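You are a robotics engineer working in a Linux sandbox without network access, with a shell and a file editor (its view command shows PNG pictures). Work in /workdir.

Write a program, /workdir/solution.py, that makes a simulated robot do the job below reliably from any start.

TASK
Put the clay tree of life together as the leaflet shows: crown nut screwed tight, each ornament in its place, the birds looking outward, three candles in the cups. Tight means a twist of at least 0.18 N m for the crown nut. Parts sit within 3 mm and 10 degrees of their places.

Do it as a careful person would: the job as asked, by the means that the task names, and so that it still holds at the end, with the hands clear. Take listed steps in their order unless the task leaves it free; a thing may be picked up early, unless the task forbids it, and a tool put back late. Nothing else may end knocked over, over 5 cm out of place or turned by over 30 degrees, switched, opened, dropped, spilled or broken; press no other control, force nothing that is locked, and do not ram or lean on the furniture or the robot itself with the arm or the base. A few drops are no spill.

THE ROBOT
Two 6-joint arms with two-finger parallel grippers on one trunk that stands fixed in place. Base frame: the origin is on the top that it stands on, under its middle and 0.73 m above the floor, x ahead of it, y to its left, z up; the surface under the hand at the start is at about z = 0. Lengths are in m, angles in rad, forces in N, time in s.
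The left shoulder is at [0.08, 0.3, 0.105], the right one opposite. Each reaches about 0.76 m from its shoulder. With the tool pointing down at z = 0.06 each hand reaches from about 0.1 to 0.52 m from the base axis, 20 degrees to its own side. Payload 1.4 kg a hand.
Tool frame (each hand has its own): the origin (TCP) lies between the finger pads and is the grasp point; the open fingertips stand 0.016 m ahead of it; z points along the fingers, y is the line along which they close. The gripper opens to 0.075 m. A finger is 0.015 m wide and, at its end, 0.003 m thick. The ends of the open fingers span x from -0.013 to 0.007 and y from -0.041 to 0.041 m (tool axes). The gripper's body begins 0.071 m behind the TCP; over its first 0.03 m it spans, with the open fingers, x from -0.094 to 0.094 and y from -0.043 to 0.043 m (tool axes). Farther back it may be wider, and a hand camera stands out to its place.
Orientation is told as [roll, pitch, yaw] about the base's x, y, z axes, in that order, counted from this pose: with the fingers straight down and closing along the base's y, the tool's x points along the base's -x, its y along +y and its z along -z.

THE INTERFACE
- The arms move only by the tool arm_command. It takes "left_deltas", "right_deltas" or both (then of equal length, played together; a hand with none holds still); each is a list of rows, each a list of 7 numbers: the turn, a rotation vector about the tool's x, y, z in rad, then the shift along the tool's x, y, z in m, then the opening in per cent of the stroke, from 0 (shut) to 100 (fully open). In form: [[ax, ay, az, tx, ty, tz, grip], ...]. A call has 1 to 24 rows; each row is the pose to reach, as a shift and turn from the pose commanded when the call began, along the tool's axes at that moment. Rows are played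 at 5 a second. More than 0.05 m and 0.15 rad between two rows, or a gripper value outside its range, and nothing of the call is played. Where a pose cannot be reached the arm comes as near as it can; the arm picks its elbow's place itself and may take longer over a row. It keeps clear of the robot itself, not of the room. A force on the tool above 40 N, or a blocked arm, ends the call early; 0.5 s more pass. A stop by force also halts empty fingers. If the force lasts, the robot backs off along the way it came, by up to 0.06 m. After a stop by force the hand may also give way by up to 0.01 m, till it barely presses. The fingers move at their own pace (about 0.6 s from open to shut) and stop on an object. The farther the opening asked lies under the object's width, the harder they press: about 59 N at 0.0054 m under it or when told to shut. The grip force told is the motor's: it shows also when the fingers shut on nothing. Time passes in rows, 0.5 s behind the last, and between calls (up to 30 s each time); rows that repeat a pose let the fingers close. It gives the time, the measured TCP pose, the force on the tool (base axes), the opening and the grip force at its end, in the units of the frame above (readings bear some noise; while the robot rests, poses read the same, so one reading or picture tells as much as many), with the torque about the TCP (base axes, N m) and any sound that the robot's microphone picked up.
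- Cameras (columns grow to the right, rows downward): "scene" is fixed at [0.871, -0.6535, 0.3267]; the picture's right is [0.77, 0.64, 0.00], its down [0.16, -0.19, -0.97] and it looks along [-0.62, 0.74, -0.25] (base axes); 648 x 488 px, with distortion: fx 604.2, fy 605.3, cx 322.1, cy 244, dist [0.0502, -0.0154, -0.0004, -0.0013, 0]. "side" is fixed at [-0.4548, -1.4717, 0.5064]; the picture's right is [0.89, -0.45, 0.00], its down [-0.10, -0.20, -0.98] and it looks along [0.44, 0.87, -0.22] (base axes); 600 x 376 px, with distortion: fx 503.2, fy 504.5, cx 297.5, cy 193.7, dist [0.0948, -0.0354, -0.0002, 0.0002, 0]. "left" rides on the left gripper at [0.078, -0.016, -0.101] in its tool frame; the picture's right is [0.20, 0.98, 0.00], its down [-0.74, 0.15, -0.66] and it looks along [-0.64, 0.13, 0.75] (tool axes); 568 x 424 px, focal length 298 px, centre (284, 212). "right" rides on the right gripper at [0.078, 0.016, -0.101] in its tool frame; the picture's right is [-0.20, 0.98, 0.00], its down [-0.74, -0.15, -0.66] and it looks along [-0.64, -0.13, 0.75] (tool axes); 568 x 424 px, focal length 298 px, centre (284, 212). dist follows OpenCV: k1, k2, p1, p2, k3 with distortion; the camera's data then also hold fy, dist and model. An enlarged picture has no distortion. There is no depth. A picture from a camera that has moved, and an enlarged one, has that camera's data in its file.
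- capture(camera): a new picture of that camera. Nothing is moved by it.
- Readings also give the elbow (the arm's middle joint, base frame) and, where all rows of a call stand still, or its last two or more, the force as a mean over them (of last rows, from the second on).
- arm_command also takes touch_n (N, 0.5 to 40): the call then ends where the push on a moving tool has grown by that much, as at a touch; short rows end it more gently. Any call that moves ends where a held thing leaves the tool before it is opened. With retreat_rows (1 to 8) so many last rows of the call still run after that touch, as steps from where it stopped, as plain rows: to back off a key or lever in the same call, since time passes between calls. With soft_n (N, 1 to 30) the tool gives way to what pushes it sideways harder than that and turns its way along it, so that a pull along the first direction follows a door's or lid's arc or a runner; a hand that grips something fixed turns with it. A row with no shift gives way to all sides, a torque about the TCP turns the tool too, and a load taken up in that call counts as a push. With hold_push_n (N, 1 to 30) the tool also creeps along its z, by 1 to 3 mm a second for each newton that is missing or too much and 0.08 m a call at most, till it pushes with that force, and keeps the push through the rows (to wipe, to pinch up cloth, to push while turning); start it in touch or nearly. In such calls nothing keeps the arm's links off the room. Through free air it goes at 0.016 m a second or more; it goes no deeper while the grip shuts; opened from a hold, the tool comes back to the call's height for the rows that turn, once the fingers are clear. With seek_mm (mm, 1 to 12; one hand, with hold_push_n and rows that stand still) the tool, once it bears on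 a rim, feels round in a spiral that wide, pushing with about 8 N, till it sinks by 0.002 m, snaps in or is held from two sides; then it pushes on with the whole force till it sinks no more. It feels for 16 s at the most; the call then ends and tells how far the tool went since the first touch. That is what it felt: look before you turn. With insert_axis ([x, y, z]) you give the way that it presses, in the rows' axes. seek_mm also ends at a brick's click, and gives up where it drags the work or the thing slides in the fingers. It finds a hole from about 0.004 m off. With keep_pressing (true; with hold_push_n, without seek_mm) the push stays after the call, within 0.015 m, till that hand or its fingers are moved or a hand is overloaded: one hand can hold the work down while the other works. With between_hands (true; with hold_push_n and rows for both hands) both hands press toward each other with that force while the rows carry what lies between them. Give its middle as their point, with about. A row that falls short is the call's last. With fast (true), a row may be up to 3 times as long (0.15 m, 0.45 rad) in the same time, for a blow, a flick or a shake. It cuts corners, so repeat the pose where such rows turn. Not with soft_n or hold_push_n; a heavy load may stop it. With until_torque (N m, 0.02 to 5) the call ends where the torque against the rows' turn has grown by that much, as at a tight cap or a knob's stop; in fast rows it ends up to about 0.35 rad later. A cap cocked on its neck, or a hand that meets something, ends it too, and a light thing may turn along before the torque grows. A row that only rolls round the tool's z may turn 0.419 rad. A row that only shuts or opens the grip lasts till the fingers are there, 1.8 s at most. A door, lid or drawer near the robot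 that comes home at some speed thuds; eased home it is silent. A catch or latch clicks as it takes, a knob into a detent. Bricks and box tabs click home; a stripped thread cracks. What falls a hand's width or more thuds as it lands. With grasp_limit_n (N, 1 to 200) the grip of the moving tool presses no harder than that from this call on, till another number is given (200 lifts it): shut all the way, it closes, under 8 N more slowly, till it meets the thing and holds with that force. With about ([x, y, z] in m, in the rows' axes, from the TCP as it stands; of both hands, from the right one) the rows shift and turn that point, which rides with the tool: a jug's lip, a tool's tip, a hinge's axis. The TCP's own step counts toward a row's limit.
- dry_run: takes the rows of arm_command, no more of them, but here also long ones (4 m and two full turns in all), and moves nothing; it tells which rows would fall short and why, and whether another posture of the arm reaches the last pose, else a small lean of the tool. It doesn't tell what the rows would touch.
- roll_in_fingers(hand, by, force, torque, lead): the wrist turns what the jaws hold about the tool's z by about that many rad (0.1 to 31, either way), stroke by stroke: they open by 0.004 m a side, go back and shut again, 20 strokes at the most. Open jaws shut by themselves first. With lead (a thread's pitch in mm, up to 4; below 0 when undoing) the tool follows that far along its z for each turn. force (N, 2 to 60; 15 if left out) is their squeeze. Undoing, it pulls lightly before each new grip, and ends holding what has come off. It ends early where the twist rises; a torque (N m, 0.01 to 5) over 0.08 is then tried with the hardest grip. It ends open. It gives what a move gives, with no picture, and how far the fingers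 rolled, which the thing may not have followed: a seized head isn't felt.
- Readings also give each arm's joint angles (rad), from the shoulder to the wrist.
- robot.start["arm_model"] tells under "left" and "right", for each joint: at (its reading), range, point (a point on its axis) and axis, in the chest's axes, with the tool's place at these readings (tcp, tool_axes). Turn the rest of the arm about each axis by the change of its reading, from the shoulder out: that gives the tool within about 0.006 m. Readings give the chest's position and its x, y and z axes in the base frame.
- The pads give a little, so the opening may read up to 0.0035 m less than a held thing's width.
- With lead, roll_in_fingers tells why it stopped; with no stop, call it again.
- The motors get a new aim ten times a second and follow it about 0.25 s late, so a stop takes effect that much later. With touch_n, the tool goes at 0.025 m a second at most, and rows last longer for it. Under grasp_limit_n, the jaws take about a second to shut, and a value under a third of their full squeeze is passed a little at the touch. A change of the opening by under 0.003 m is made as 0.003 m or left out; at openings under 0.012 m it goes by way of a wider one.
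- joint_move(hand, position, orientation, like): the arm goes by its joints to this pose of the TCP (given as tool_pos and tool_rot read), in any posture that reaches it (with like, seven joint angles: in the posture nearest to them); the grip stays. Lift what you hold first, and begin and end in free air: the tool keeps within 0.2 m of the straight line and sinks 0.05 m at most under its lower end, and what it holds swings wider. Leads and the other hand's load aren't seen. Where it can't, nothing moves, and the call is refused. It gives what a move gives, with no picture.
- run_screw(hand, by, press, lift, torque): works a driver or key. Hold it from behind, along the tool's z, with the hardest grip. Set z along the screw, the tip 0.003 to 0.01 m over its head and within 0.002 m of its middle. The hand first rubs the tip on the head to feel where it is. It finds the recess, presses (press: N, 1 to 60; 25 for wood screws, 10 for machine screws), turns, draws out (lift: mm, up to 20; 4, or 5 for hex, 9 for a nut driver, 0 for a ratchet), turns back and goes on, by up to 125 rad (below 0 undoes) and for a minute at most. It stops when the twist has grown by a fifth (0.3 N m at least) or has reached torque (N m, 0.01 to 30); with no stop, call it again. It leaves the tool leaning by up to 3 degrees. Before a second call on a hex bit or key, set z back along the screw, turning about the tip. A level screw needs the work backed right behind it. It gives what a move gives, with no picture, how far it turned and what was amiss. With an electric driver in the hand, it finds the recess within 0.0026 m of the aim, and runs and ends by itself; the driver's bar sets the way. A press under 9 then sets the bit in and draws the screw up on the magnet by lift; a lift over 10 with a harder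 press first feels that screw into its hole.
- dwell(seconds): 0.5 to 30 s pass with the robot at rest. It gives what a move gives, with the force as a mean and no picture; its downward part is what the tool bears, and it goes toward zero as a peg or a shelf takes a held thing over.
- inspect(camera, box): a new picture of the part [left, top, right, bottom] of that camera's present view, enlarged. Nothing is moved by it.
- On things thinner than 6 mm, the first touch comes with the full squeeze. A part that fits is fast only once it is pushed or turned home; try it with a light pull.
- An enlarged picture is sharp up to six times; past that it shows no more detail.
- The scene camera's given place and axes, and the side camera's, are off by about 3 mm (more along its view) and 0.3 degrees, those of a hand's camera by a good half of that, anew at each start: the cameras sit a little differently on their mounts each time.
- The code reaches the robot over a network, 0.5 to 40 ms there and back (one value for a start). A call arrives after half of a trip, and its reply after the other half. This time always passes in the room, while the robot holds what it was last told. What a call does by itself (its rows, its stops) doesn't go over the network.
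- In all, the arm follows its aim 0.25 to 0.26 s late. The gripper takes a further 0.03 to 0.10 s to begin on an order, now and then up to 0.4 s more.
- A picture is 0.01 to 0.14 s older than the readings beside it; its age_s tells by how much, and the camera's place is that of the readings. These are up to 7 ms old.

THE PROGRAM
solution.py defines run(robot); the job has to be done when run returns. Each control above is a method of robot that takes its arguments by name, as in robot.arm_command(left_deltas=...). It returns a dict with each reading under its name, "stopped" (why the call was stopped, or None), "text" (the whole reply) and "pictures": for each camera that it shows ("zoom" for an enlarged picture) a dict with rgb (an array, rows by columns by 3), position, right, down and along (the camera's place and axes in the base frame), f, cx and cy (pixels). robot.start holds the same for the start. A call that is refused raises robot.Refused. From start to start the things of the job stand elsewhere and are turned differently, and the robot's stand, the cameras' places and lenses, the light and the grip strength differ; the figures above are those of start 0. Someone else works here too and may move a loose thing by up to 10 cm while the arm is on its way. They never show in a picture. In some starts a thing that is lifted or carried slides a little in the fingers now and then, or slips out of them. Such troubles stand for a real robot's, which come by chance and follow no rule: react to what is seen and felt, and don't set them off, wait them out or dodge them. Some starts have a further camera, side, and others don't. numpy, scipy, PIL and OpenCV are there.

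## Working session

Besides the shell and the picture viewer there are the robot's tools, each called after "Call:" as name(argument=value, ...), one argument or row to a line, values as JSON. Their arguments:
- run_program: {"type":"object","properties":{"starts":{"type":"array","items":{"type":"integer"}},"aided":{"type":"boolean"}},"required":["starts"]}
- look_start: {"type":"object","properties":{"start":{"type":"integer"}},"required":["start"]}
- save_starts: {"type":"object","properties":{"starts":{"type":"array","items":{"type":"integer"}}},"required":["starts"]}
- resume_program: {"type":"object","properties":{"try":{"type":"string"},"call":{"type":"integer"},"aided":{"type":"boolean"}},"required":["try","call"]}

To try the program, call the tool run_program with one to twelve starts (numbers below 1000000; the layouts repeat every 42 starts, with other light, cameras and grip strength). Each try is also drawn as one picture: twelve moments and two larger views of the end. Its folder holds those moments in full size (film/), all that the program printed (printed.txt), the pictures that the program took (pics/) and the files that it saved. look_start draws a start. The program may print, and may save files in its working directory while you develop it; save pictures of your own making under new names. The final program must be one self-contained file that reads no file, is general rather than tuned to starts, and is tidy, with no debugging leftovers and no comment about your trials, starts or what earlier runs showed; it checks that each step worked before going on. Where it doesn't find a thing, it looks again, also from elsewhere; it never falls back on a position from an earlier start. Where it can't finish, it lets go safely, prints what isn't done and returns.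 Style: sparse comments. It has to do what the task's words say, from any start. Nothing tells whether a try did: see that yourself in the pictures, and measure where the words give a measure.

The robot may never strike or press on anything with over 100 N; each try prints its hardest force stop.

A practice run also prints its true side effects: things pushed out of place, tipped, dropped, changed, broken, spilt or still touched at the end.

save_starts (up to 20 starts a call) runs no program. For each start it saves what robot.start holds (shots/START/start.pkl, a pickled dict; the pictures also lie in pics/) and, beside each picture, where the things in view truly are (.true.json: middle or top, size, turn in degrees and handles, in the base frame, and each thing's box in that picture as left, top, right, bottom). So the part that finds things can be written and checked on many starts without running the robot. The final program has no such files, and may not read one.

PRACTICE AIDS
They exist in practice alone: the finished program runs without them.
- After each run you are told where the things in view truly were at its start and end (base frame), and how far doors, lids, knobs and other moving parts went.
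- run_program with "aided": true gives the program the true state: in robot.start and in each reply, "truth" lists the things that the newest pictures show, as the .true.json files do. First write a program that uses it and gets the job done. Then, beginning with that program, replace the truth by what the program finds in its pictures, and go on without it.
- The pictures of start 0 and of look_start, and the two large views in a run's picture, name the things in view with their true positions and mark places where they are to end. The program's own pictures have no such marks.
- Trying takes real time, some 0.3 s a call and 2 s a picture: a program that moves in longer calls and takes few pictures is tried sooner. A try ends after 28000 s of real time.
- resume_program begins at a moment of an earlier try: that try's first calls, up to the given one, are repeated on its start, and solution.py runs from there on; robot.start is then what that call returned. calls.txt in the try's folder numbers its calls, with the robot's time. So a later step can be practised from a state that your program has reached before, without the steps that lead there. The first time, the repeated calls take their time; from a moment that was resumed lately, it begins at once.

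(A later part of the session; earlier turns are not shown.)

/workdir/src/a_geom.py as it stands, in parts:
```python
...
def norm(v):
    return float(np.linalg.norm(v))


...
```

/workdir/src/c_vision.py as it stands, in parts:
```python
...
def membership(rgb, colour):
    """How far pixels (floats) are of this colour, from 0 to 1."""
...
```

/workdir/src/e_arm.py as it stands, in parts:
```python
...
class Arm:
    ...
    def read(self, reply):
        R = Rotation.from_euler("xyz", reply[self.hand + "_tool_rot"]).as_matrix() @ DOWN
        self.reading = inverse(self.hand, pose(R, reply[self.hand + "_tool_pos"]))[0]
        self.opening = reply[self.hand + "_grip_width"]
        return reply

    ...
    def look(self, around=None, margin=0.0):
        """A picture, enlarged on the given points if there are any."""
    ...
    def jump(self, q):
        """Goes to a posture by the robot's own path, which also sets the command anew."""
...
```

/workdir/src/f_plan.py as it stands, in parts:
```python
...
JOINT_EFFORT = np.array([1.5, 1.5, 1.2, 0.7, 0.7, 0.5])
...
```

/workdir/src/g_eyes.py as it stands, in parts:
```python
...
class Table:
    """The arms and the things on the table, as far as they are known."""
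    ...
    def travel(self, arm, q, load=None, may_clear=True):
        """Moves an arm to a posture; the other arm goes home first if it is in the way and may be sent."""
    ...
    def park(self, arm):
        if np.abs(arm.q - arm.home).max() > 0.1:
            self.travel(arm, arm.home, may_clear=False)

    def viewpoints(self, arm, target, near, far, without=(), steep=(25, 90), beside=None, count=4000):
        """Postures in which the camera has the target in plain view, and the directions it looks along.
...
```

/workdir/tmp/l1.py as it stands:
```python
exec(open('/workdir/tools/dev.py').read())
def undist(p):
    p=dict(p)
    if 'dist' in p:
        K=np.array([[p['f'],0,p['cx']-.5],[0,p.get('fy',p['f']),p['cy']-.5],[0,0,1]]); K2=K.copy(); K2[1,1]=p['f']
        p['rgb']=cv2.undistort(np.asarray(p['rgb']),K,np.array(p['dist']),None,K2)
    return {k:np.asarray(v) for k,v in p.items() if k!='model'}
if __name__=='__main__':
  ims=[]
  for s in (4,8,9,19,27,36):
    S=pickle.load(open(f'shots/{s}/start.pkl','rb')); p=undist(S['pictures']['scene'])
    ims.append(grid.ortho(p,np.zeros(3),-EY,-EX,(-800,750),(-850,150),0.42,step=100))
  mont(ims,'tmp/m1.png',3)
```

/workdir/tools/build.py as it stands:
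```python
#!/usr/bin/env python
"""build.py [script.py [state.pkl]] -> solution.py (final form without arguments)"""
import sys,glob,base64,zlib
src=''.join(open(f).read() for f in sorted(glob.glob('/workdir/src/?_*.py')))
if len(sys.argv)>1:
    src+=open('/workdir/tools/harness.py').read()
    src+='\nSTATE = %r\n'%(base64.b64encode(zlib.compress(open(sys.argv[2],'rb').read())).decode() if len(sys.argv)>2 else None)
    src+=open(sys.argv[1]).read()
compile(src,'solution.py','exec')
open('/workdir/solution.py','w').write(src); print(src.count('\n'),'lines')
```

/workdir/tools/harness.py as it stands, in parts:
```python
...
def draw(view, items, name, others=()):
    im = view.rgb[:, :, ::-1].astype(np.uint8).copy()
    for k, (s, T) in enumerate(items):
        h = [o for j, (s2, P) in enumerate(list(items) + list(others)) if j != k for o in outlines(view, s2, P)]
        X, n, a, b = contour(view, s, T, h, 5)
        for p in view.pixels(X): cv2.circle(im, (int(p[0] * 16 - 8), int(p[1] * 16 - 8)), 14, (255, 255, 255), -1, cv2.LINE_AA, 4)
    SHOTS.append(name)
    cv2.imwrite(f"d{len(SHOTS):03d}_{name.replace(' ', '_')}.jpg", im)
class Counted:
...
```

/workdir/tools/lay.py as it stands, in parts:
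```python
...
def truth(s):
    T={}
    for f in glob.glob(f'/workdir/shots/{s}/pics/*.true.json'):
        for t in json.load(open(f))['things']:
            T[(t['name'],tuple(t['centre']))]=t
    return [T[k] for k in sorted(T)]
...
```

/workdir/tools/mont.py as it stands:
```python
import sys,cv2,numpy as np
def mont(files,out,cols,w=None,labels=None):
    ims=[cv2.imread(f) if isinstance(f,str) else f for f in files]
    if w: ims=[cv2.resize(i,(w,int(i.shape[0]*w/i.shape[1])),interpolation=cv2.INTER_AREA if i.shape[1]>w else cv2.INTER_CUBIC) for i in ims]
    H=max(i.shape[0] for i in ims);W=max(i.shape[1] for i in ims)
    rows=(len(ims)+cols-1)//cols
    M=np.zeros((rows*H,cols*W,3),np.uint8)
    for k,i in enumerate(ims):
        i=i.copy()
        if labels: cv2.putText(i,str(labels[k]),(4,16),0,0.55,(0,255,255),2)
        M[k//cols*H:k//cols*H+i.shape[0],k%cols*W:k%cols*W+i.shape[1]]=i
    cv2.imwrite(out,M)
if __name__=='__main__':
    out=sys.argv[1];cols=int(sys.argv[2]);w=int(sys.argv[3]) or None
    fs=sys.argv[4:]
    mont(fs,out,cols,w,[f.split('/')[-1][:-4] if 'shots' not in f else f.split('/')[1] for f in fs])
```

```bash
cd /workdir; python - <<'E'
import sys; sys.path.insert(0,'tools')
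from lay import truth
print([ (s,[round(t['yaw']) for t in truth(s) if t['name']=='tree foot']) for s in range(42)])
E
ls runs; ls runs/013*/ | head -40; cat tools/lay.py; cat shots/0/pics/000_scene.true.json | head -50
```

```text
[(0, [84]), (1, [22]), (2, [-80]), (3, [-88]), (4, [-89]), (5, [-139]), (6, [-173]), (7, [-80]), (8, [-70]), (9, [17]), (10, [17]), (11, [-2]), (12, [-86]), (13, [-103]), (14, [-92]), (15, [-167]), (16, [92]), (17, [-82]), (18, [-86]), (19, [-98]), (20, [-121]), (21, [50]), (22, [91]), (23, [-81]), (24, [19]), (25, [-100]), (26, [10]), (27, [-89]), (28, [-10]), (29, [-102]), (30, [-98]), (31, [-25]), (32, [-87]), (33, [179]), (34, [-45]), (35, [-89]), (36, [-163]), (37, [-88]), (38, [-118]), (39, [-78]), (40, [-90]), (41, [2])]
004_start1
005_start10
005_start14
005_start18
005_start24
005_start26
005_start31
005_start33
005_start37
005_start38
005_start4
005_start7
005_start9
006_start0
007_start0
008_start12
008_start8
009_start12
010_start12
011_start8
012_start35
013_start35
014_start35
015_start35
016_start35
017_start35
018_start35
019_start35
020_start35
021_start35
calls.txt
film
film.png
pics
printed.txt
solution.py
import json,glob,pickle,numpy as np
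def truth(s):
    T={}
    for f in glob.glob(f'/workdir/shots/{s}/pics/*.true.json'):
        for t in json.load(open(f))['things']:
            T[(t['name'],tuple(t['centre']))]=t
    return [T[k] for k in sorted(T)]
if __name__=='__main__':
  for s in range(42):
    T=truth(s)
    f=[t for t in T if t['name']=='tree foot'][0]
    b=[t for t in T if t['name']=='long bough'][0]
    odd=[(t['name'],t['centre'],t['tilt']) for t in T if (t['name']=='clay bird')!=(t['tilt']!=0) or (t['name']=='clay bird' and t['tilt']!=90) or t['foot_top_z'][0]>0.002]
    print(s,'foot',f['centre'][:2],f['yaw'],'LB',b['centre'][:2],b['yaw'],odd, set(tuple(t['size']) for t in T if t['name'] in('tree foot','long bough')))
{"time_s": 0.0, "things": [{"name": "tree foot", "centre": [0.43, -0.011, 0.075], "size": [0.148, 0.148, 0.149], "yaw": 84.0, "tilt": 0, "foot_top_z": [0.0, 0.149], "box": [320, 228, 430, 359]}, {"name": "long bough", "centre": [0.477, 0.237, 0.031], "size": [0.3, 0.033, 0.064], "yaw": -94.0, "tilt": 0, "foot_top_z": [-0.001, 0.063], "box": [431, 265, 480, 314]}, {"name": "trunk bead", "centre": [0.472, -0.192, 0.018], "size": [0.034, 0.034, 0.036], "yaw": -124.0, "tilt": 0, "foot_top_z": [0.0, 0.036], "box": [295, 359, 328, 401]}, {"name": "short bough", "centre": [0.491, -0.276, 0.021], "size": [0.12, 0.033, 0.042], "yaw": -31.0, "tilt": 0, "foot_top_z": [0.0, 0.042], "box": [249, 368, 292, 460]}, {"name": "clay cactus", "centre": [0.247, 0.44, 0.026], "size": [0.025, 0.025, 0.051], "yaw": 6.0, "tilt": 0, "foot_top_z": [0.0, 0.051], "box": [420, 222, 432, 246]}, {"name": "clay pomegranate", "centre": [0.413, 0.156, 0.02], "size": [0.028, 0.028, 0.04], "yaw": 179.0, "tilt": 0, "foot_top_z": [0.0, 0.04], "box": [417, 273, 434, 300]}, {"name": "clay flower", "centre": [0.221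, 0.149, 0.016], "size": [0.031, 0.031, 0.032], "yaw": 92.0, "tilt": 0, "foot_top_z": [0.0, 0.032], "box": [320, 258, 337, 278]}, {"name": "clay bird", "centre": [0.333, 0.086, 0.007], "size": [0.041, 0.014, 0.048], "yaw": 138.0, "tilt": 90, "foot_top_z": [0.0, 0.014], "box": [344, 288, 371, 301]}, {"name": "clay bird", "centre": [0.164, 0.075, 0.007], "size": [0.041, 0.014, 0.048], "yaw": -29.0, "tilt": 90, "foot_top_z": [0.0, 0.014], "box": [263, 273, 291, 283]}, {"name": "clay flower", "centre": [0.189, 0.231, 0.016], "size": [0.031, 0.031, 0.032], "yaw": 110.0, "tilt": 0, "foot_top_z": [0.0, 0.032], "box": [336, 246, 352, 264]}, {"name": "clay cactus", "centre": [0.4, 0.348, 0.026], "size": [0.025, 0.025, 0.051], "yaw": -82.0, "tilt": 0, "foot_top_z": [0.0, 0.051], "box": [467, 242, 482, 267]}, {"name": "clay pomegranate", "centre": [0.152, 0.316, 0.02], "size": [0.028, 0.028, 0.04], "yaw": -117.0, "tilt": 0, "foot_top_z": [0.0, 0.04], "box": [348, 230, 361, 252]}, {"name": "purple candle", "centre": [0.395, -0.293, 0.034], "size": [0.018, 0.018, 0.068], "yaw": -51.0, "tilt": 0, "foot_top_z": [0.0, 0.068], "box": [181, 342, 203, 412]}, {"name": "purple candle", "centre": [0.263, -0.088, 0.034], "size": [0.018, 0.018, 0.068], "yaw": 73.0, "tilt": 0, "foot_top_z": [0.0, 0.068], "box": [241, 271, 255, 324]}, {"name": "purple candle", "centre": [0.398, -0.385, 0.034], "size": [0.018, 0.018, 0.068], "yaw": -79.0, "tilt": 0, "foot_top_z": [0.0, 0.068], "box": [101, 375, 128, 454]}, {"name": "crown nut", "centre": [0.211, -0.003, 0.017], "size": [0.03, 0.03, 0.034], "yaw": 17.0, "tilt": 0, "foot_top_z": [0.0, 0.034], "box": [255, 275, 274, 300]}]}
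```

```bash
cd /workdir; ls runs/00[1-4]* runs/014*/pics runs/006*/pics | head -150 | tr '\n' ' '; ls pics start0 start0/pics
```

```text
runs/004_start1: calls.txt film film.png pics printed.txt solution.py  runs/006_start0/pics: 000_left.json 000_left.png 000_right.json 000_right.png 000_scene.json 000_scene.png 000_side.json 000_side.png 005_right.json 005_right.png 006_scene.json 006_scene.png 007_zoom.json 007_zoom.png 008_zoom.json 008_zoom.png 009_zoom.json 009_zoom.png 011_zoom.json 011_zoom.png 013_zoom.json 013_zoom.png 015_zoom.json 015_zoom.png 018_zoom.json 018_zoom.png  runs/014_start35/pics: 000_left.json 000_left.png 000_right.json 000_right.png 000_scene.json 000_scene.png 000_side.json 000_side.png 001_left.json 001_left.png 002_right.json 002_right.png 007_zoom.json 007_zoom.png 011_zoom.json 011_zoom.png 014_zoom.json 014_zoom.png 016_zoom.json 016_zoom.png 019_zoom.json 019_zoom.png 023_zoom.json 023_zoom.png 025_zoom.json 025_zoom.png 031_zoom.json 031_zoom.png 035_zoom.json 035_zoom.png 038_zoom.json 038_zoom.png 040_zoom.json 040_zoom.png 043_zoom.json 043_zoom.png 047_zoom.json 047_zoom.png 050_zoom.json 050_zoom.png 054_zoom.json 054_zoom.png 063_zoom.json 063_zoom.png 066_zoom.json 066_zoom.png 068_zoom.json 068_zoom.png 070_zoom.json 070_zoom.png 072_zoom.json 072_zoom.png 075_zoom.json 075_zoom.png pics:

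start0:
pics

start0/pics:
000_left.json
000_left.png
000_right.json
000_right.png
000_scene.json
000_scene.png
000_side.json
000_side.png
```

```bash
cd /workdir; python - <<'E'
import sys,glob,cv2; sys.path.insert(0,'tools')
from mont import mont
fs=[f'runs/006_start0/pics/{k:03d}_zoom.png' for k in (7,8,9,11,13,15,18)]+[f'runs/014_start35/pics/{k:03d}_zoom.png' for k in (7,11,14,16,19,23,25,31,35)]
mont([cv2.imread(f) for f in fs],'tmp/m1.png',4,450,[f[-12:-9] for f in fs])
E
```

```text
(no output)
```

View /workdir/tmp/m1.png

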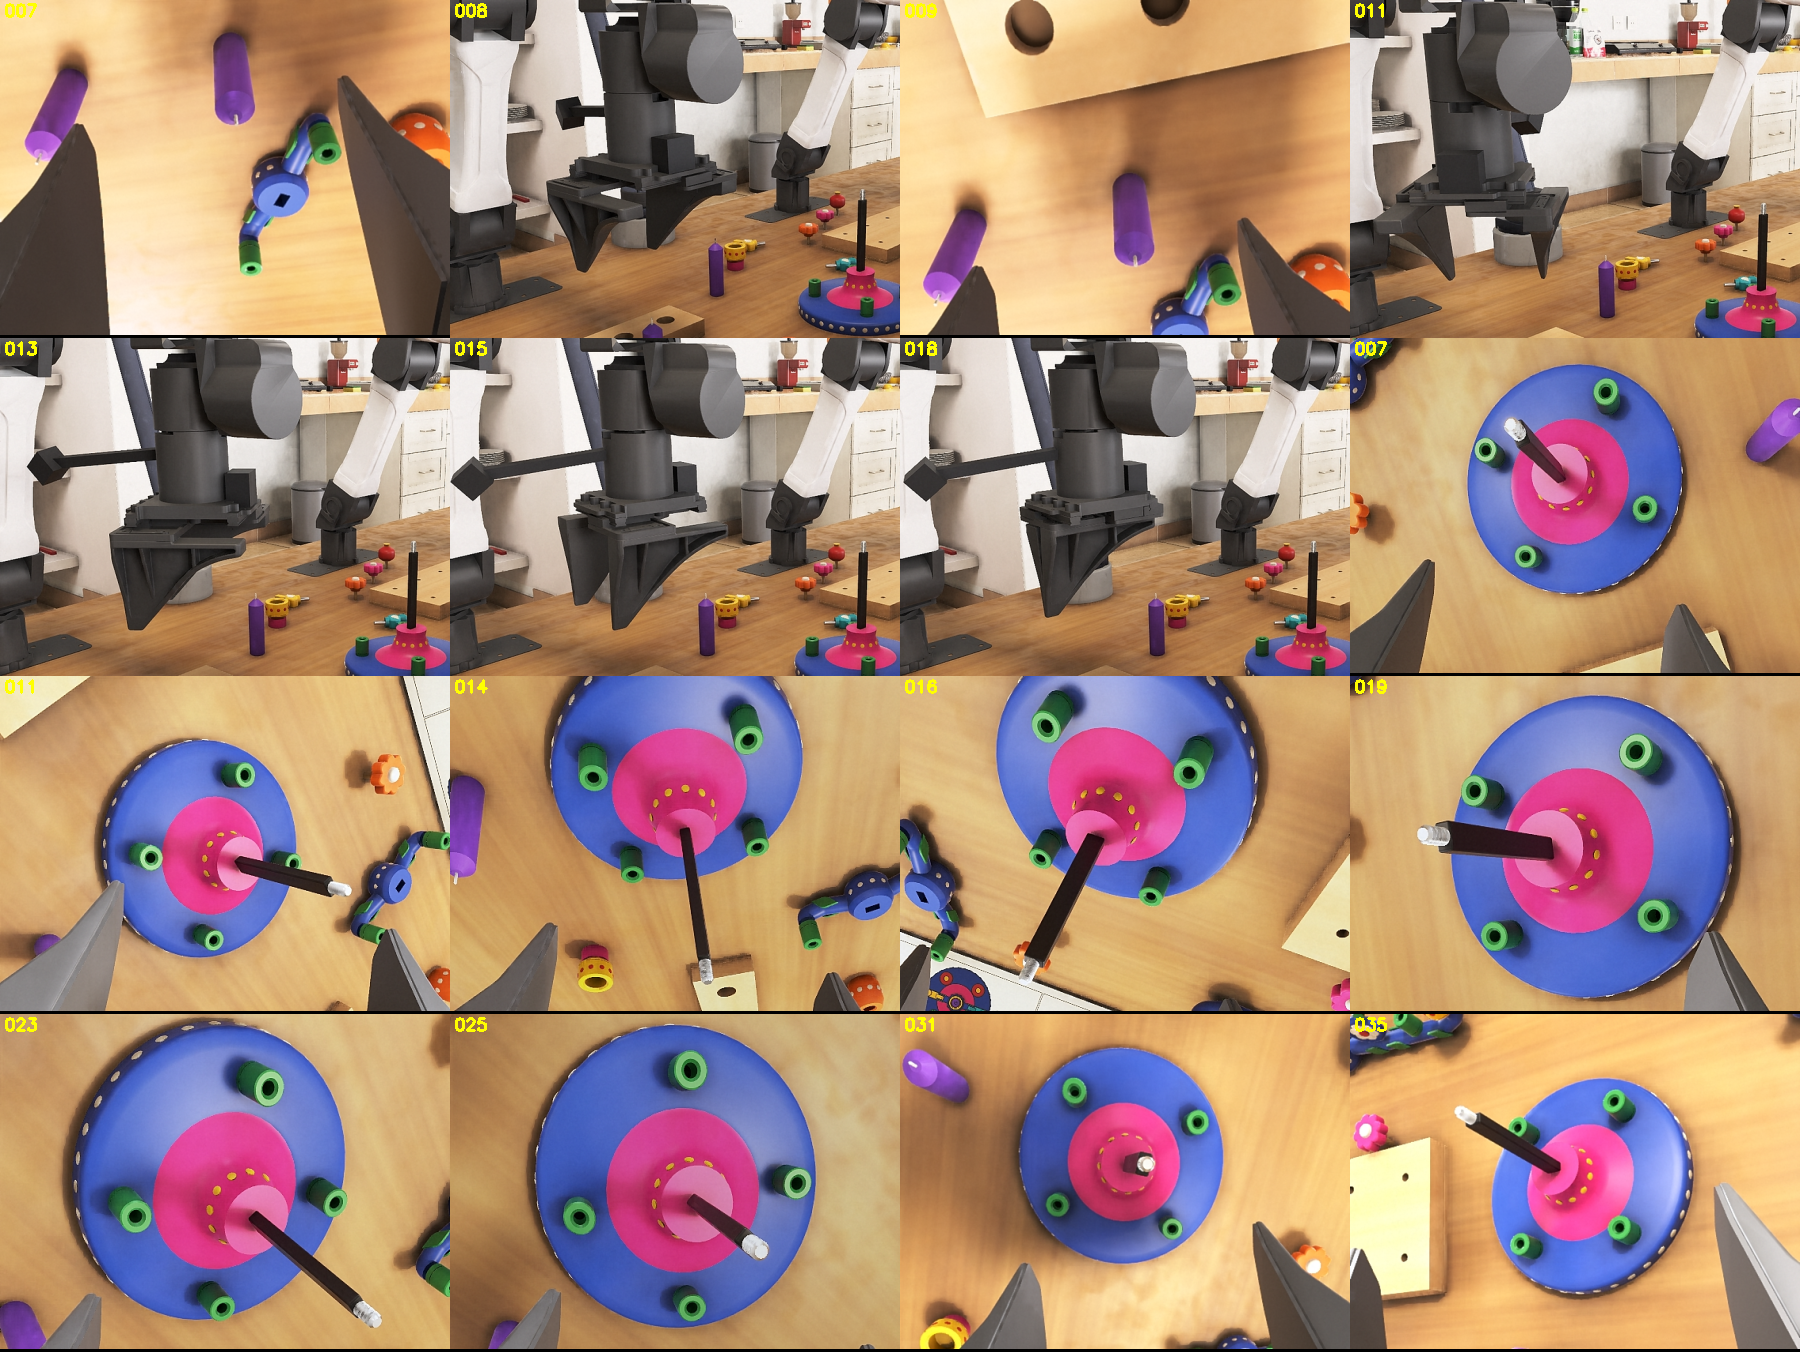

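```bash
cd /workdir; ls runs/005_start24/pics | tr '\n' ' '; cat runs/005_start24/solution.py | tail -40; cat tmp/l3.py; cat tools/world.py
```

```text
000_left.json 000_left.png 000_right.json 000_right.png 000_scene.json 000_scene.png 000_side.json 000_side.png 001_zoom.json 001_zoom.png import cv2, numpy as np, time, pickle
def proj(p,X):
    d=np.array(X)-p['position']; z=d@p['along']
    return np.array([p['cx']+p['f']*(d@p['right'])/z,p['cy']+p['f']*(d@p['down'])/z]),z
def run(robot):
    S=robot.start
    p=S['pictures']['scene']
    T=S['truth']
    if isinstance(T,dict): T=T.get('things',T)
    k=0
    for t in T:
        odd=(t['name']=='clay bird')!=(t['tilt']!=0) or (t['name']=='clay bird' and t['tilt']!=90)
        if odd:
            u,z=proj(p,t['centre'])
            try:
                r=robot.inspect(camera='scene',box=[int(u[0]-40),int(u[1]-30),int(u[0]+40),int(u[1]+30)])
                cv2.imwrite(f'odd_{k}.png',r['pictures']['zoom']['rgb'][:,:,::-1]);k+=1
            except Exception as e: print(e)
    print(T[0])
exec(open('/workdir/tmp/l1.py').read().split("if __name__")[0])
u=np.array([np.sin(30*DEG),0,np.cos(30*DEG)])
B=[slab(GREY,[(0,2),(3,2),(151.5,259),(148.5,259)],-210.5,210.5)]
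ins=np.array([u*l+EY*w for l,w in [(0.008,w) for w in np.linspace(-.2,.2,12)]+[(l,s*0.204) for l in np.linspace(0.02,0.28,8) for s in(-1,1)]])
out=np.array([u*l+EY*w for l,w in [(-0.01,w) for w in np.linspace(-.2,.2,12)]+[(l,s*0.22) for l in np.linspace(0.02,0.28,8) for s in(-1,1)]])
ims=[];lab=[];LP={}
for s in range(42):
    S=pickle.load(open(f'shots/{s}/start.pkl','rb')); v=View(undist(S['pictures']['scene']))
    g=np.stack(np.meshgrid(np.arange(.42,.66,.005),np.arange(-.5,.3,.005),[0]),-1).reshape(-1,1,3)
    white=lambda X:(lambda c:c.min(-1)/(c.max(-1)+30)*c.min(-1)/255)(v.sample(v.project(X)))
    k=np.argmax(np.clip(white(g+ins)-white(g+out),-.1,.3).mean(1)); T=pose(None,g[k,0])
    f=Fit([v],B,T,information([0.003,0.003,0.02],[0.02,0.02,0.003]),reaches=(15,10,6,4)); LP[s]=(f.pose[:3,3],f.score)
    if f.score>0.45 and v.pose[0,3]<0.6:
        im=grid.ortho(aspic(v),f.pose[:3,3],-EY,-u,(100,210),(-280,-90),1.3,step=1000); ims.append(im); lab.append(s)
print({s:(np.round(p[:2],2).tolist(),round(c,1)) for s,(p,c) in LP.items()})
pickle.dump(LP,open('tmp/leaflets.pkl','wb'))
mont(ims,'tmp/m1.png',13,None,lab)
# truth -> things (needs dev.py loaded)
from lay import truth
LEAF=pickle.load(open('/workdir/tmp/leaflets.pkl','rb')); LEAF[0]=(np.array([0.54,0,0]),1)
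class NoRobot:
    def __init__(s,start): s.start=start
    def capture(s,camera): return s.start
def start_of(s): return pickle.load(open(f'/workdir/shots/{s}/start.pkl','rb'))
```

```bash
cd /workdir; cat > tmp/s1.py <<'E'
def run(robot):
    job = Table(Counted(robot))
    for a in job.arms: a.jump(a.home)
    for a in job.arms:
        draw(a.look(), [], 'home')
        for x, y in ((0.35, 0.55), (0.15, 0.58), (0.3, 0.12)):
            Q, rays = job.viewpoints(a, np.array([x, y * a.side, 0]), 0.33, 0.5, steep=(55, 90))
            print(len(Q), end=' ')
            if len(Q):
                k = np.argmin(np.linalg.norm((Q - a.q) * JOINT_EFFORT, axis=1) + 2 * rays[:, 2])
                job.travel(a, Q[k]); draw(a.look(), [], f'v {x} {y}')
        job.park(a)
    print(job.robot.t)
E
python tools/build.py tmp/s1.py
```

```text
1204 lines
```

Call:
run_program(
  starts=[24,9,38],
)

```text
start 24: the program ran to its end; ended at 37 s after 22 calls; force stops 0; side effects: none; picture: runs/022_start24/film.png
truly, at the start (base frame, m): tree foot middle [0.186, -0.05, 0.075], turned 19.0 degrees; long bough middle [0.491, 0.308, 0.031], turned -91.0 degrees; trunk bead middle [0.471, -0.229, 0.018], turned 81.0 degrees; short bough middle [0.376, -0.071, 0.021], turned 100.0 degrees; clay cactus middle [0.563, 0.348, 0.026], turned 154.0 degrees; clay pomegranate middle [0.184, 0.226, 0.02], turned 136.0 degrees; clay flower middle [0.435, 0.397, 0.016], turned -96.0 degrees; clay bird middle [0.334, 0.423, 0.007], turned 121.0 degrees; clay bird middle [0.338, 0.359, 0.031], turned -90.0 degrees; clay flower middle [0.432, 0.301, 0.016], turned -161.0 degrees; clay cactus middle [0.145, 0.087, 0.026], turned 163.0 degrees; clay pomegranate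 middle [0.177, 0.454, 0.02], turned -164.0 degrees; purple candle middle [0.579, -0.257, 0.034], turned -141.0 degrees; purple candle middle [0.411, -0.291, 0.034], turned -139.0 degrees; purple candle middle [0.48, -0.063, 0.034], turned 173.0 degrees; crown nut middle [0.414, -0.236, 0.017], turned -145.0 degrees
truly, at the end (base frame, m): tree foot middle [0.186, -0.05, 0.075], turned 19.0 degrees; long bough middle [0.491, 0.308, 0.031], turned -91.0 degrees; trunk bead middle [0.471, -0.229, 0.018], turned 81.0 degrees; short bough middle [0.376, -0.071, 0.021], turned 100.0 degrees; clay cactus middle [0.563, 0.348, 0.026], turned 154.0 degrees; clay pomegranate middle [0.184, 0.226, 0.02], turned 136.0 degrees; clay flower middle [0.435, 0.397, 0.016], turned -96.0 degrees; clay bird middle [0.334, 0.423, 0.007], turned 121.0 degrees; clay bird middle [0.338, 0.359, 0.031], turned -90.0 degrees; clay flower middle [0.432, 0.301, 0.016], turned -161.0 degrees; clay cactus middle [0.145, 0.087, 0.026], turned 163.0 degrees; clay pomegranate middle [0.177, 0.454, 0.02], turned -164.0 degrees; purple candle middle [0.579, -0.257, 0.034], turned -141.0 degrees; purple candle middle [0.411, -0.291, 0.034], turned -139.0 degrees; purple candle middle [0.48, -0.063, 0.034], turned 173.0 degrees; crown nut middle [0.414, -0.236, 0.017], turned -145.0 degrees
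111 21 22 105 19 32 37.0

start 9: the program ran to its end; ended at 37 s after 22 calls; force stops 0; side effects: none; picture: runs/022_start9/film.png
truly, at the start (base frame, m): tree foot middle [0.295, 0.053, 0.075], turned 17.0 degrees; long bough middle [0.418, 0.31, 0.031], turned -89.0 degrees; trunk bead middle [0.132, 0.145, 0.018], turned -18.0 degrees; short bough middle [0.486, -0.272, 0.021], turned -138.0 degrees; clay cactus middle [0.181, 0.323, 0.026], turned 153.0 degrees; clay pomegranate middle [0.161, 0.478, 0.02], turned -165.0 degrees; clay flower middle [0.342, 0.255, 0.016], turned -111.0 degrees; clay bird middle [0.222, 0.484, 0.007], turned -26.0 degrees; clay bird middle [0.389, 0.45, 0.015], turned 56.0 degrees; clay flower middle [0.474, 0.304, 0.016], turned -122.0 degrees; clay cactus middle [0.144, 0.264, 0.026], turned 86.0 degrees; clay pomegranate middle [0.166, -0.105, 0.02], turned 165.0 degrees; purple candle middle [0.444, -0.101, 0.034], turned -162.0 degrees; purple candle middle [0.318, -0.078, 0.034], turned -108.0 degrees; purple candle middle [0.156, -0.232, 0.034], turned -28.0 degrees; crown nut middle [0.423, 0.006, 0.017], turned 99.0 degrees
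truly, at the end (base frame, m): tree foot middle [0.295, 0.053, 0.075], turned 17.0 degrees; long bough middle [0.418, 0.31, 0.031], turned -89.0 degrees; trunk bead middle [0.132, 0.145, 0.018], turned -18.0 degrees; short bough middle [0.486, -0.272, 0.021], turned -138.0 degrees; clay cactus middle [0.181, 0.323, 0.026], turned 153.0 degrees; clay pomegranate middle [0.161, 0.478, 0.02], turned -165.0 degrees; clay flower middle [0.342, 0.255, 0.016], turned -111.0 degrees; clay bird middle [0.222, 0.484, 0.007], turned -26.0 degrees; clay bird middle [0.389, 0.45, 0.015], turned 56.0 degrees; clay flower middle [0.474, 0.304, 0.016], turned -122.0 degrees; clay cactus middle [0.144, 0.264, 0.026], turned 86.0 degrees; clay pomegranate middle [0.166, -0.105, 0.02], turned 165.0 degrees; purple candle middle [0.444, -0.101, 0.034], turned -162.0 degrees; purple candle middle [0.318, -0.078, 0.034], turned -108.0 degrees; purple candle middle [0.156, -0.232, 0.034], turned -28.0 degrees; crown nut middle [0.423, 0.006, 0.017], turned 99.0 degrees
110 21 22 102 19 31 36.9

start 38: the program ran to its end; ended at 37 s after 22 calls; force stops 0; side effects: none; picture: runs/022_start38/film.png
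truly, at the start (base frame, m): tree foot middle [0.301, -0.07, 0.075], turned -118.0 degrees; long bough middle [0.45, 0.116, 0.031], turned 88.0 degrees; trunk bead middle [0.35, -0.294, 0.018], turned 97.0 degrees; short bough middle [0.428, -0.412, 0.021], turned 0.0 degrees; clay cactus middle [0.206, 0.211, 0.012], turned -91.0 degrees; clay pomegranate middle [0.392, 0.141, 0.02], turned 50.0 degrees; clay flower middle [0.474, 0.336, 0.016], turned 143.0 degrees; clay bird middle [0.094, 0.173, 0.007], turned -81.0 degrees; clay bird middle [0.128, 0.098, 0.007], turned -116.0 degrees; clay flower middle [0.169, 0.236, 0.016], turned -163.0 degrees; clay cactus middle [0.535, 0.109, 0.026], turned 11.0 degrees; clay pomegranate middle [0.183, 0.085, 0.02], turned -11.0 degrees; purple candle middle [0.501, -0.281, 0.034], turned -164.0 degrees; purple candle middle [0.232, -0.198, 0.034], turned -126.0 degrees; purple candle middle [0.222, -0.473, 0.034], turned -12.0 degrees; crown nut middle [0.453, -0.202, 0.017], turned -125.0 degrees
truly, at the end (base frame, m): tree foot middle [0.301, -0.07, 0.075], turned -118.0 degrees; long bough middle [0.45, 0.116, 0.031], turned 88.0 degrees; trunk bead middle [0.35, -0.294, 0.018], turned 97.0 degrees; short bough middle [0.428, -0.412, 0.021], turned 0.0 degrees; clay cactus middle [0.206, 0.211, 0.012], turned -91.0 degrees; clay pomegranate middle [0.392, 0.141, 0.02], turned 50.0 degrees; clay flower middle [0.474, 0.336, 0.016], turned 143.0 degrees; clay bird middle [0.094, 0.173, 0.007], turned -81.0 degrees; clay bird middle [0.128, 0.098, 0.007], turned -116.0 degrees; clay flower middle [0.169, 0.236, 0.016], turned -163.0 degrees; clay cactus middle [0.535, 0.109, 0.026], turned 11.0 degrees; clay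 pomegranate middle [0.183, 0.085, 0.02], turned -11.0 degrees; purple candle middle [0.501, -0.281, 0.034], turned -164.0 degrees; purple candle middle [0.232, -0.198, 0.034], turned -126.0 degrees; purple candle middle [0.222, -0.473, 0.034], turned -12.0 degrees; crown nut middle [0.453, -0.202, 0.017], turned -125.0 degrees
111 24 22 102 17 30 37.0
```

```bash
cd /workdir; python - <<'E'
import sys,glob,cv2; sys.path.insert(0,'tools')
from mont import mont
fs=[f for s in (24,9,38) for f in sorted(glob.glob(f'runs/022_start{s}/d*.jpg'))]
mont([cv2.imread(f) for f in fs],'tmp/m1.png',4,480,[f.split('/')[1][9:]+f.split('/')[2][1:-4] for f in fs])
E
```

```text
(no output)
```

View /workdir/tmp/m1.png

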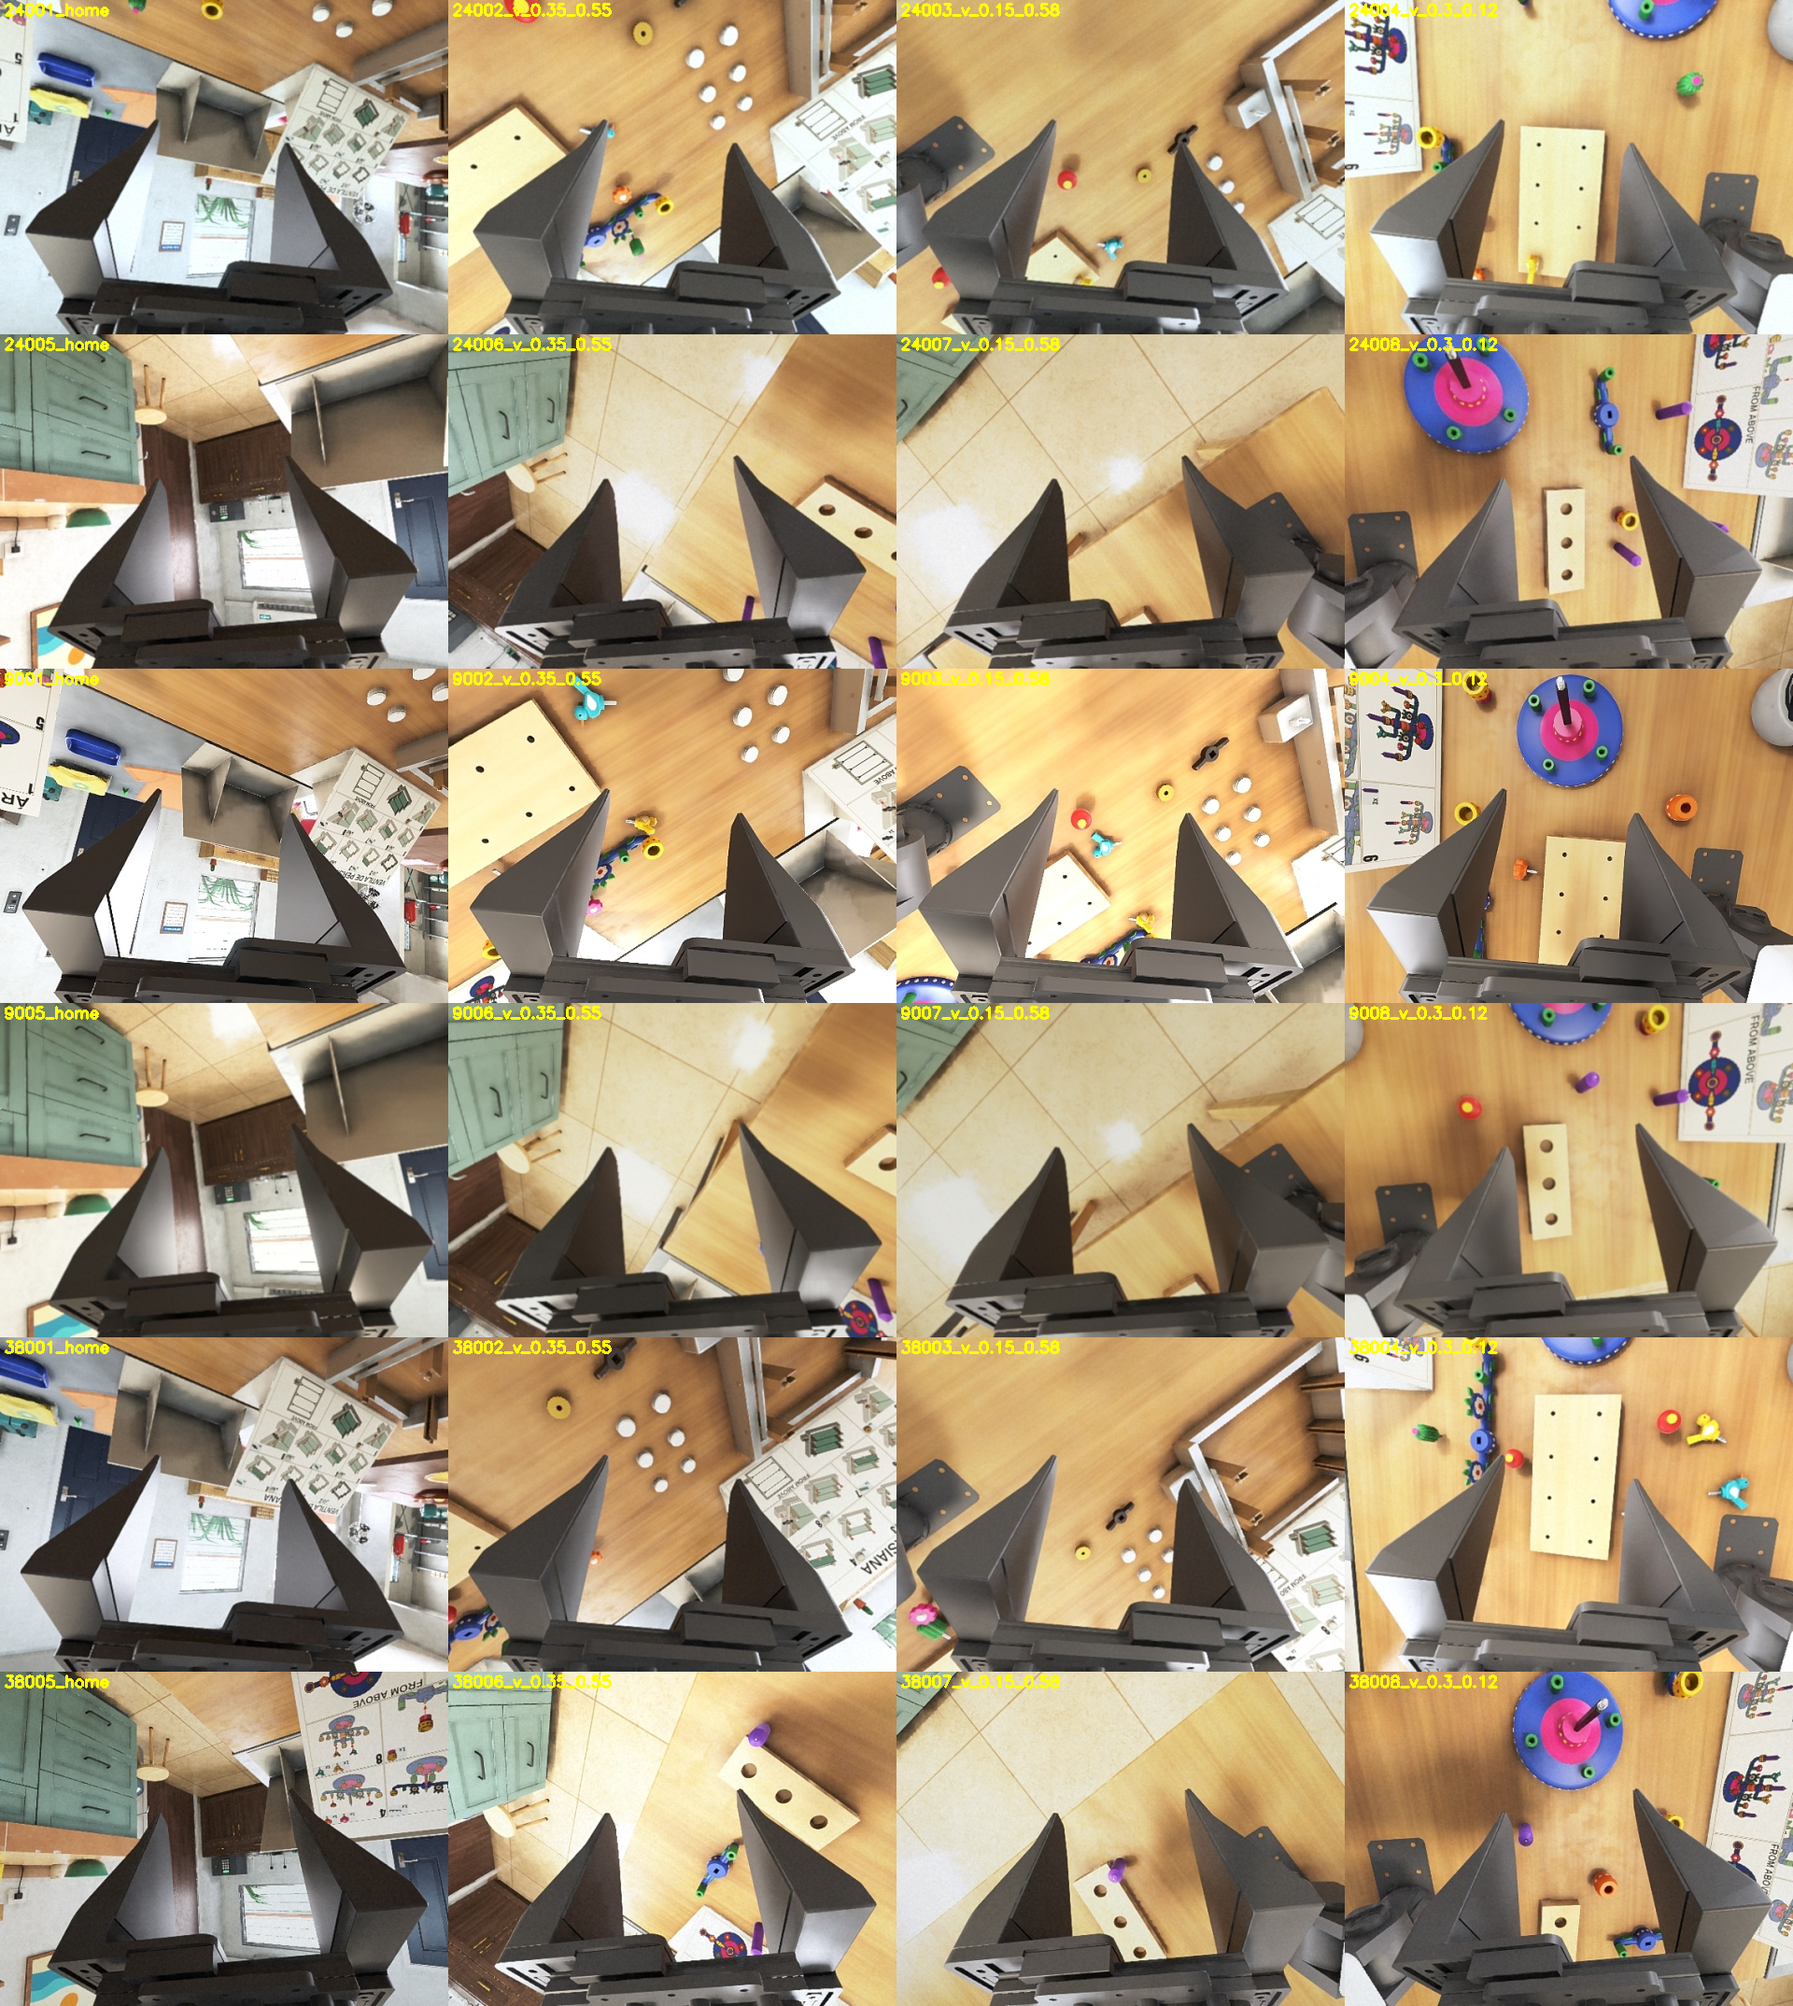

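```bash
cd /workdir; cat tools/dev.py | head -30; cat > tmp/s2.py <<'E'
exec(open('/workdir/tools/dev.py').read())
PAL=np.array([(0,0,255),(255,0,200),(0,200,0),(255,0,0),(255,128,0),(255,255,0),(0,220,220),(130,0,200),(90,70,50),(160,160,160)],np.uint8)
fs=[f for s in (24,9,38) for f in sorted(glob.glob(f'/workdir/runs/022_start{s}/d*.jpg')) if 'home' not in f]
ims=[]
for f in fs:
    rgb=cv2.imread(f)[:,:,::-1].astype(np.float32)
    m=np.stack([membership(rgb,np.array(c)) for c in range(10)],-1)
    ims.append(PAL[m.argmax(-1)][:,:,::-1].copy())
mont(ims,'/workdir/tmp/m1.png',6,300)
E
python tmp/s2.py
```

```text
import sys,glob,pickle,os
sys.path.insert(0,'/workdir/tools')
from mont import mont
import grid
def source(upto='z'): return ''.join(open(f).read() for f in sorted(glob.glob('/workdir/src/?_*.py')) if os.path.basename(f)[0]<=upto)
for _f in sorted(glob.glob('/workdir/src/?_*.py')): exec(compile(open(_f).read(),_f,'exec'))
np.set_printoptions(precision=2,suppress=True,linewidth=170)
def draw(view,items,others=(),up=1,im=None,col=(255,255,255),gain=1):
    if im is None:
        im=(255*(view.rgb[:,:,::-1]/255)**(1/gain)).astype(np.uint8).copy()
        if up!=1: im=cv2.resize(im,None,fx=up,fy=up,interpolation=cv2.INTER_CUBIC)
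    for k,(s,T) in enumerate(items):
        h=[o for j,(s2,P) in enumerate(list(items)+list(others)) if j!=k for o in outlines(view,s2,P)]
        X,n,a,b=contour(view,s,T,h,4/up)
        for p in view.pixels(X)*up: cv2.circle(im,(int(p[0]*16-8),int(p[1]*16-8)),14,col,-1,cv2.LINE_AA,4)
    return im
def aspic(view): return dict(rgb=view.rgb.astype(np.uint8),position=view.pose[:3,3],right=view.pose[:3,0],down=view.pose[:3,1],along=view.pose[:3,2],f=view.f,cx=view.centre[0],cy=view.centre[1])
def rd(r,h):
    T=pose(Rotation.from_euler('xyz',r[h+'_tool_rot']).as_matrix()@DOWN,r[h+'_tool_pos'])
    return T,inverse(h,T)[0]
def sdist(view,piece,T,q):
    uv=view.pixels(apply(inv(view.pose)@T,piece.points)); P=uv[cv2.convexHull(uv.astype(np.float32),returnPoints=False)[:,0]]
    e=np.roll(P,-1,0)-P; k=np.linalg.norm(e,axis=1)>1e-3; n=unit(e[k,::-1]*[1,-1])
    return (q@n.T-(n*P[k]).sum(1)).max(1)
def owned(view,shape,T,others,reach,step=4):
    X,n,a,b=contour(view,shape,T,others,step); uv=view.pixels(X)
    if len(X)<8: return None
    at,cl=find_borders(view,uv,n,a,b,reach)
    own=outlines(view,shape,T); Tc=inv(view.pose)@T
    idx=np.array([k for k,p in enumerate(shape) if Outline(view,p,Tc).shown])
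```

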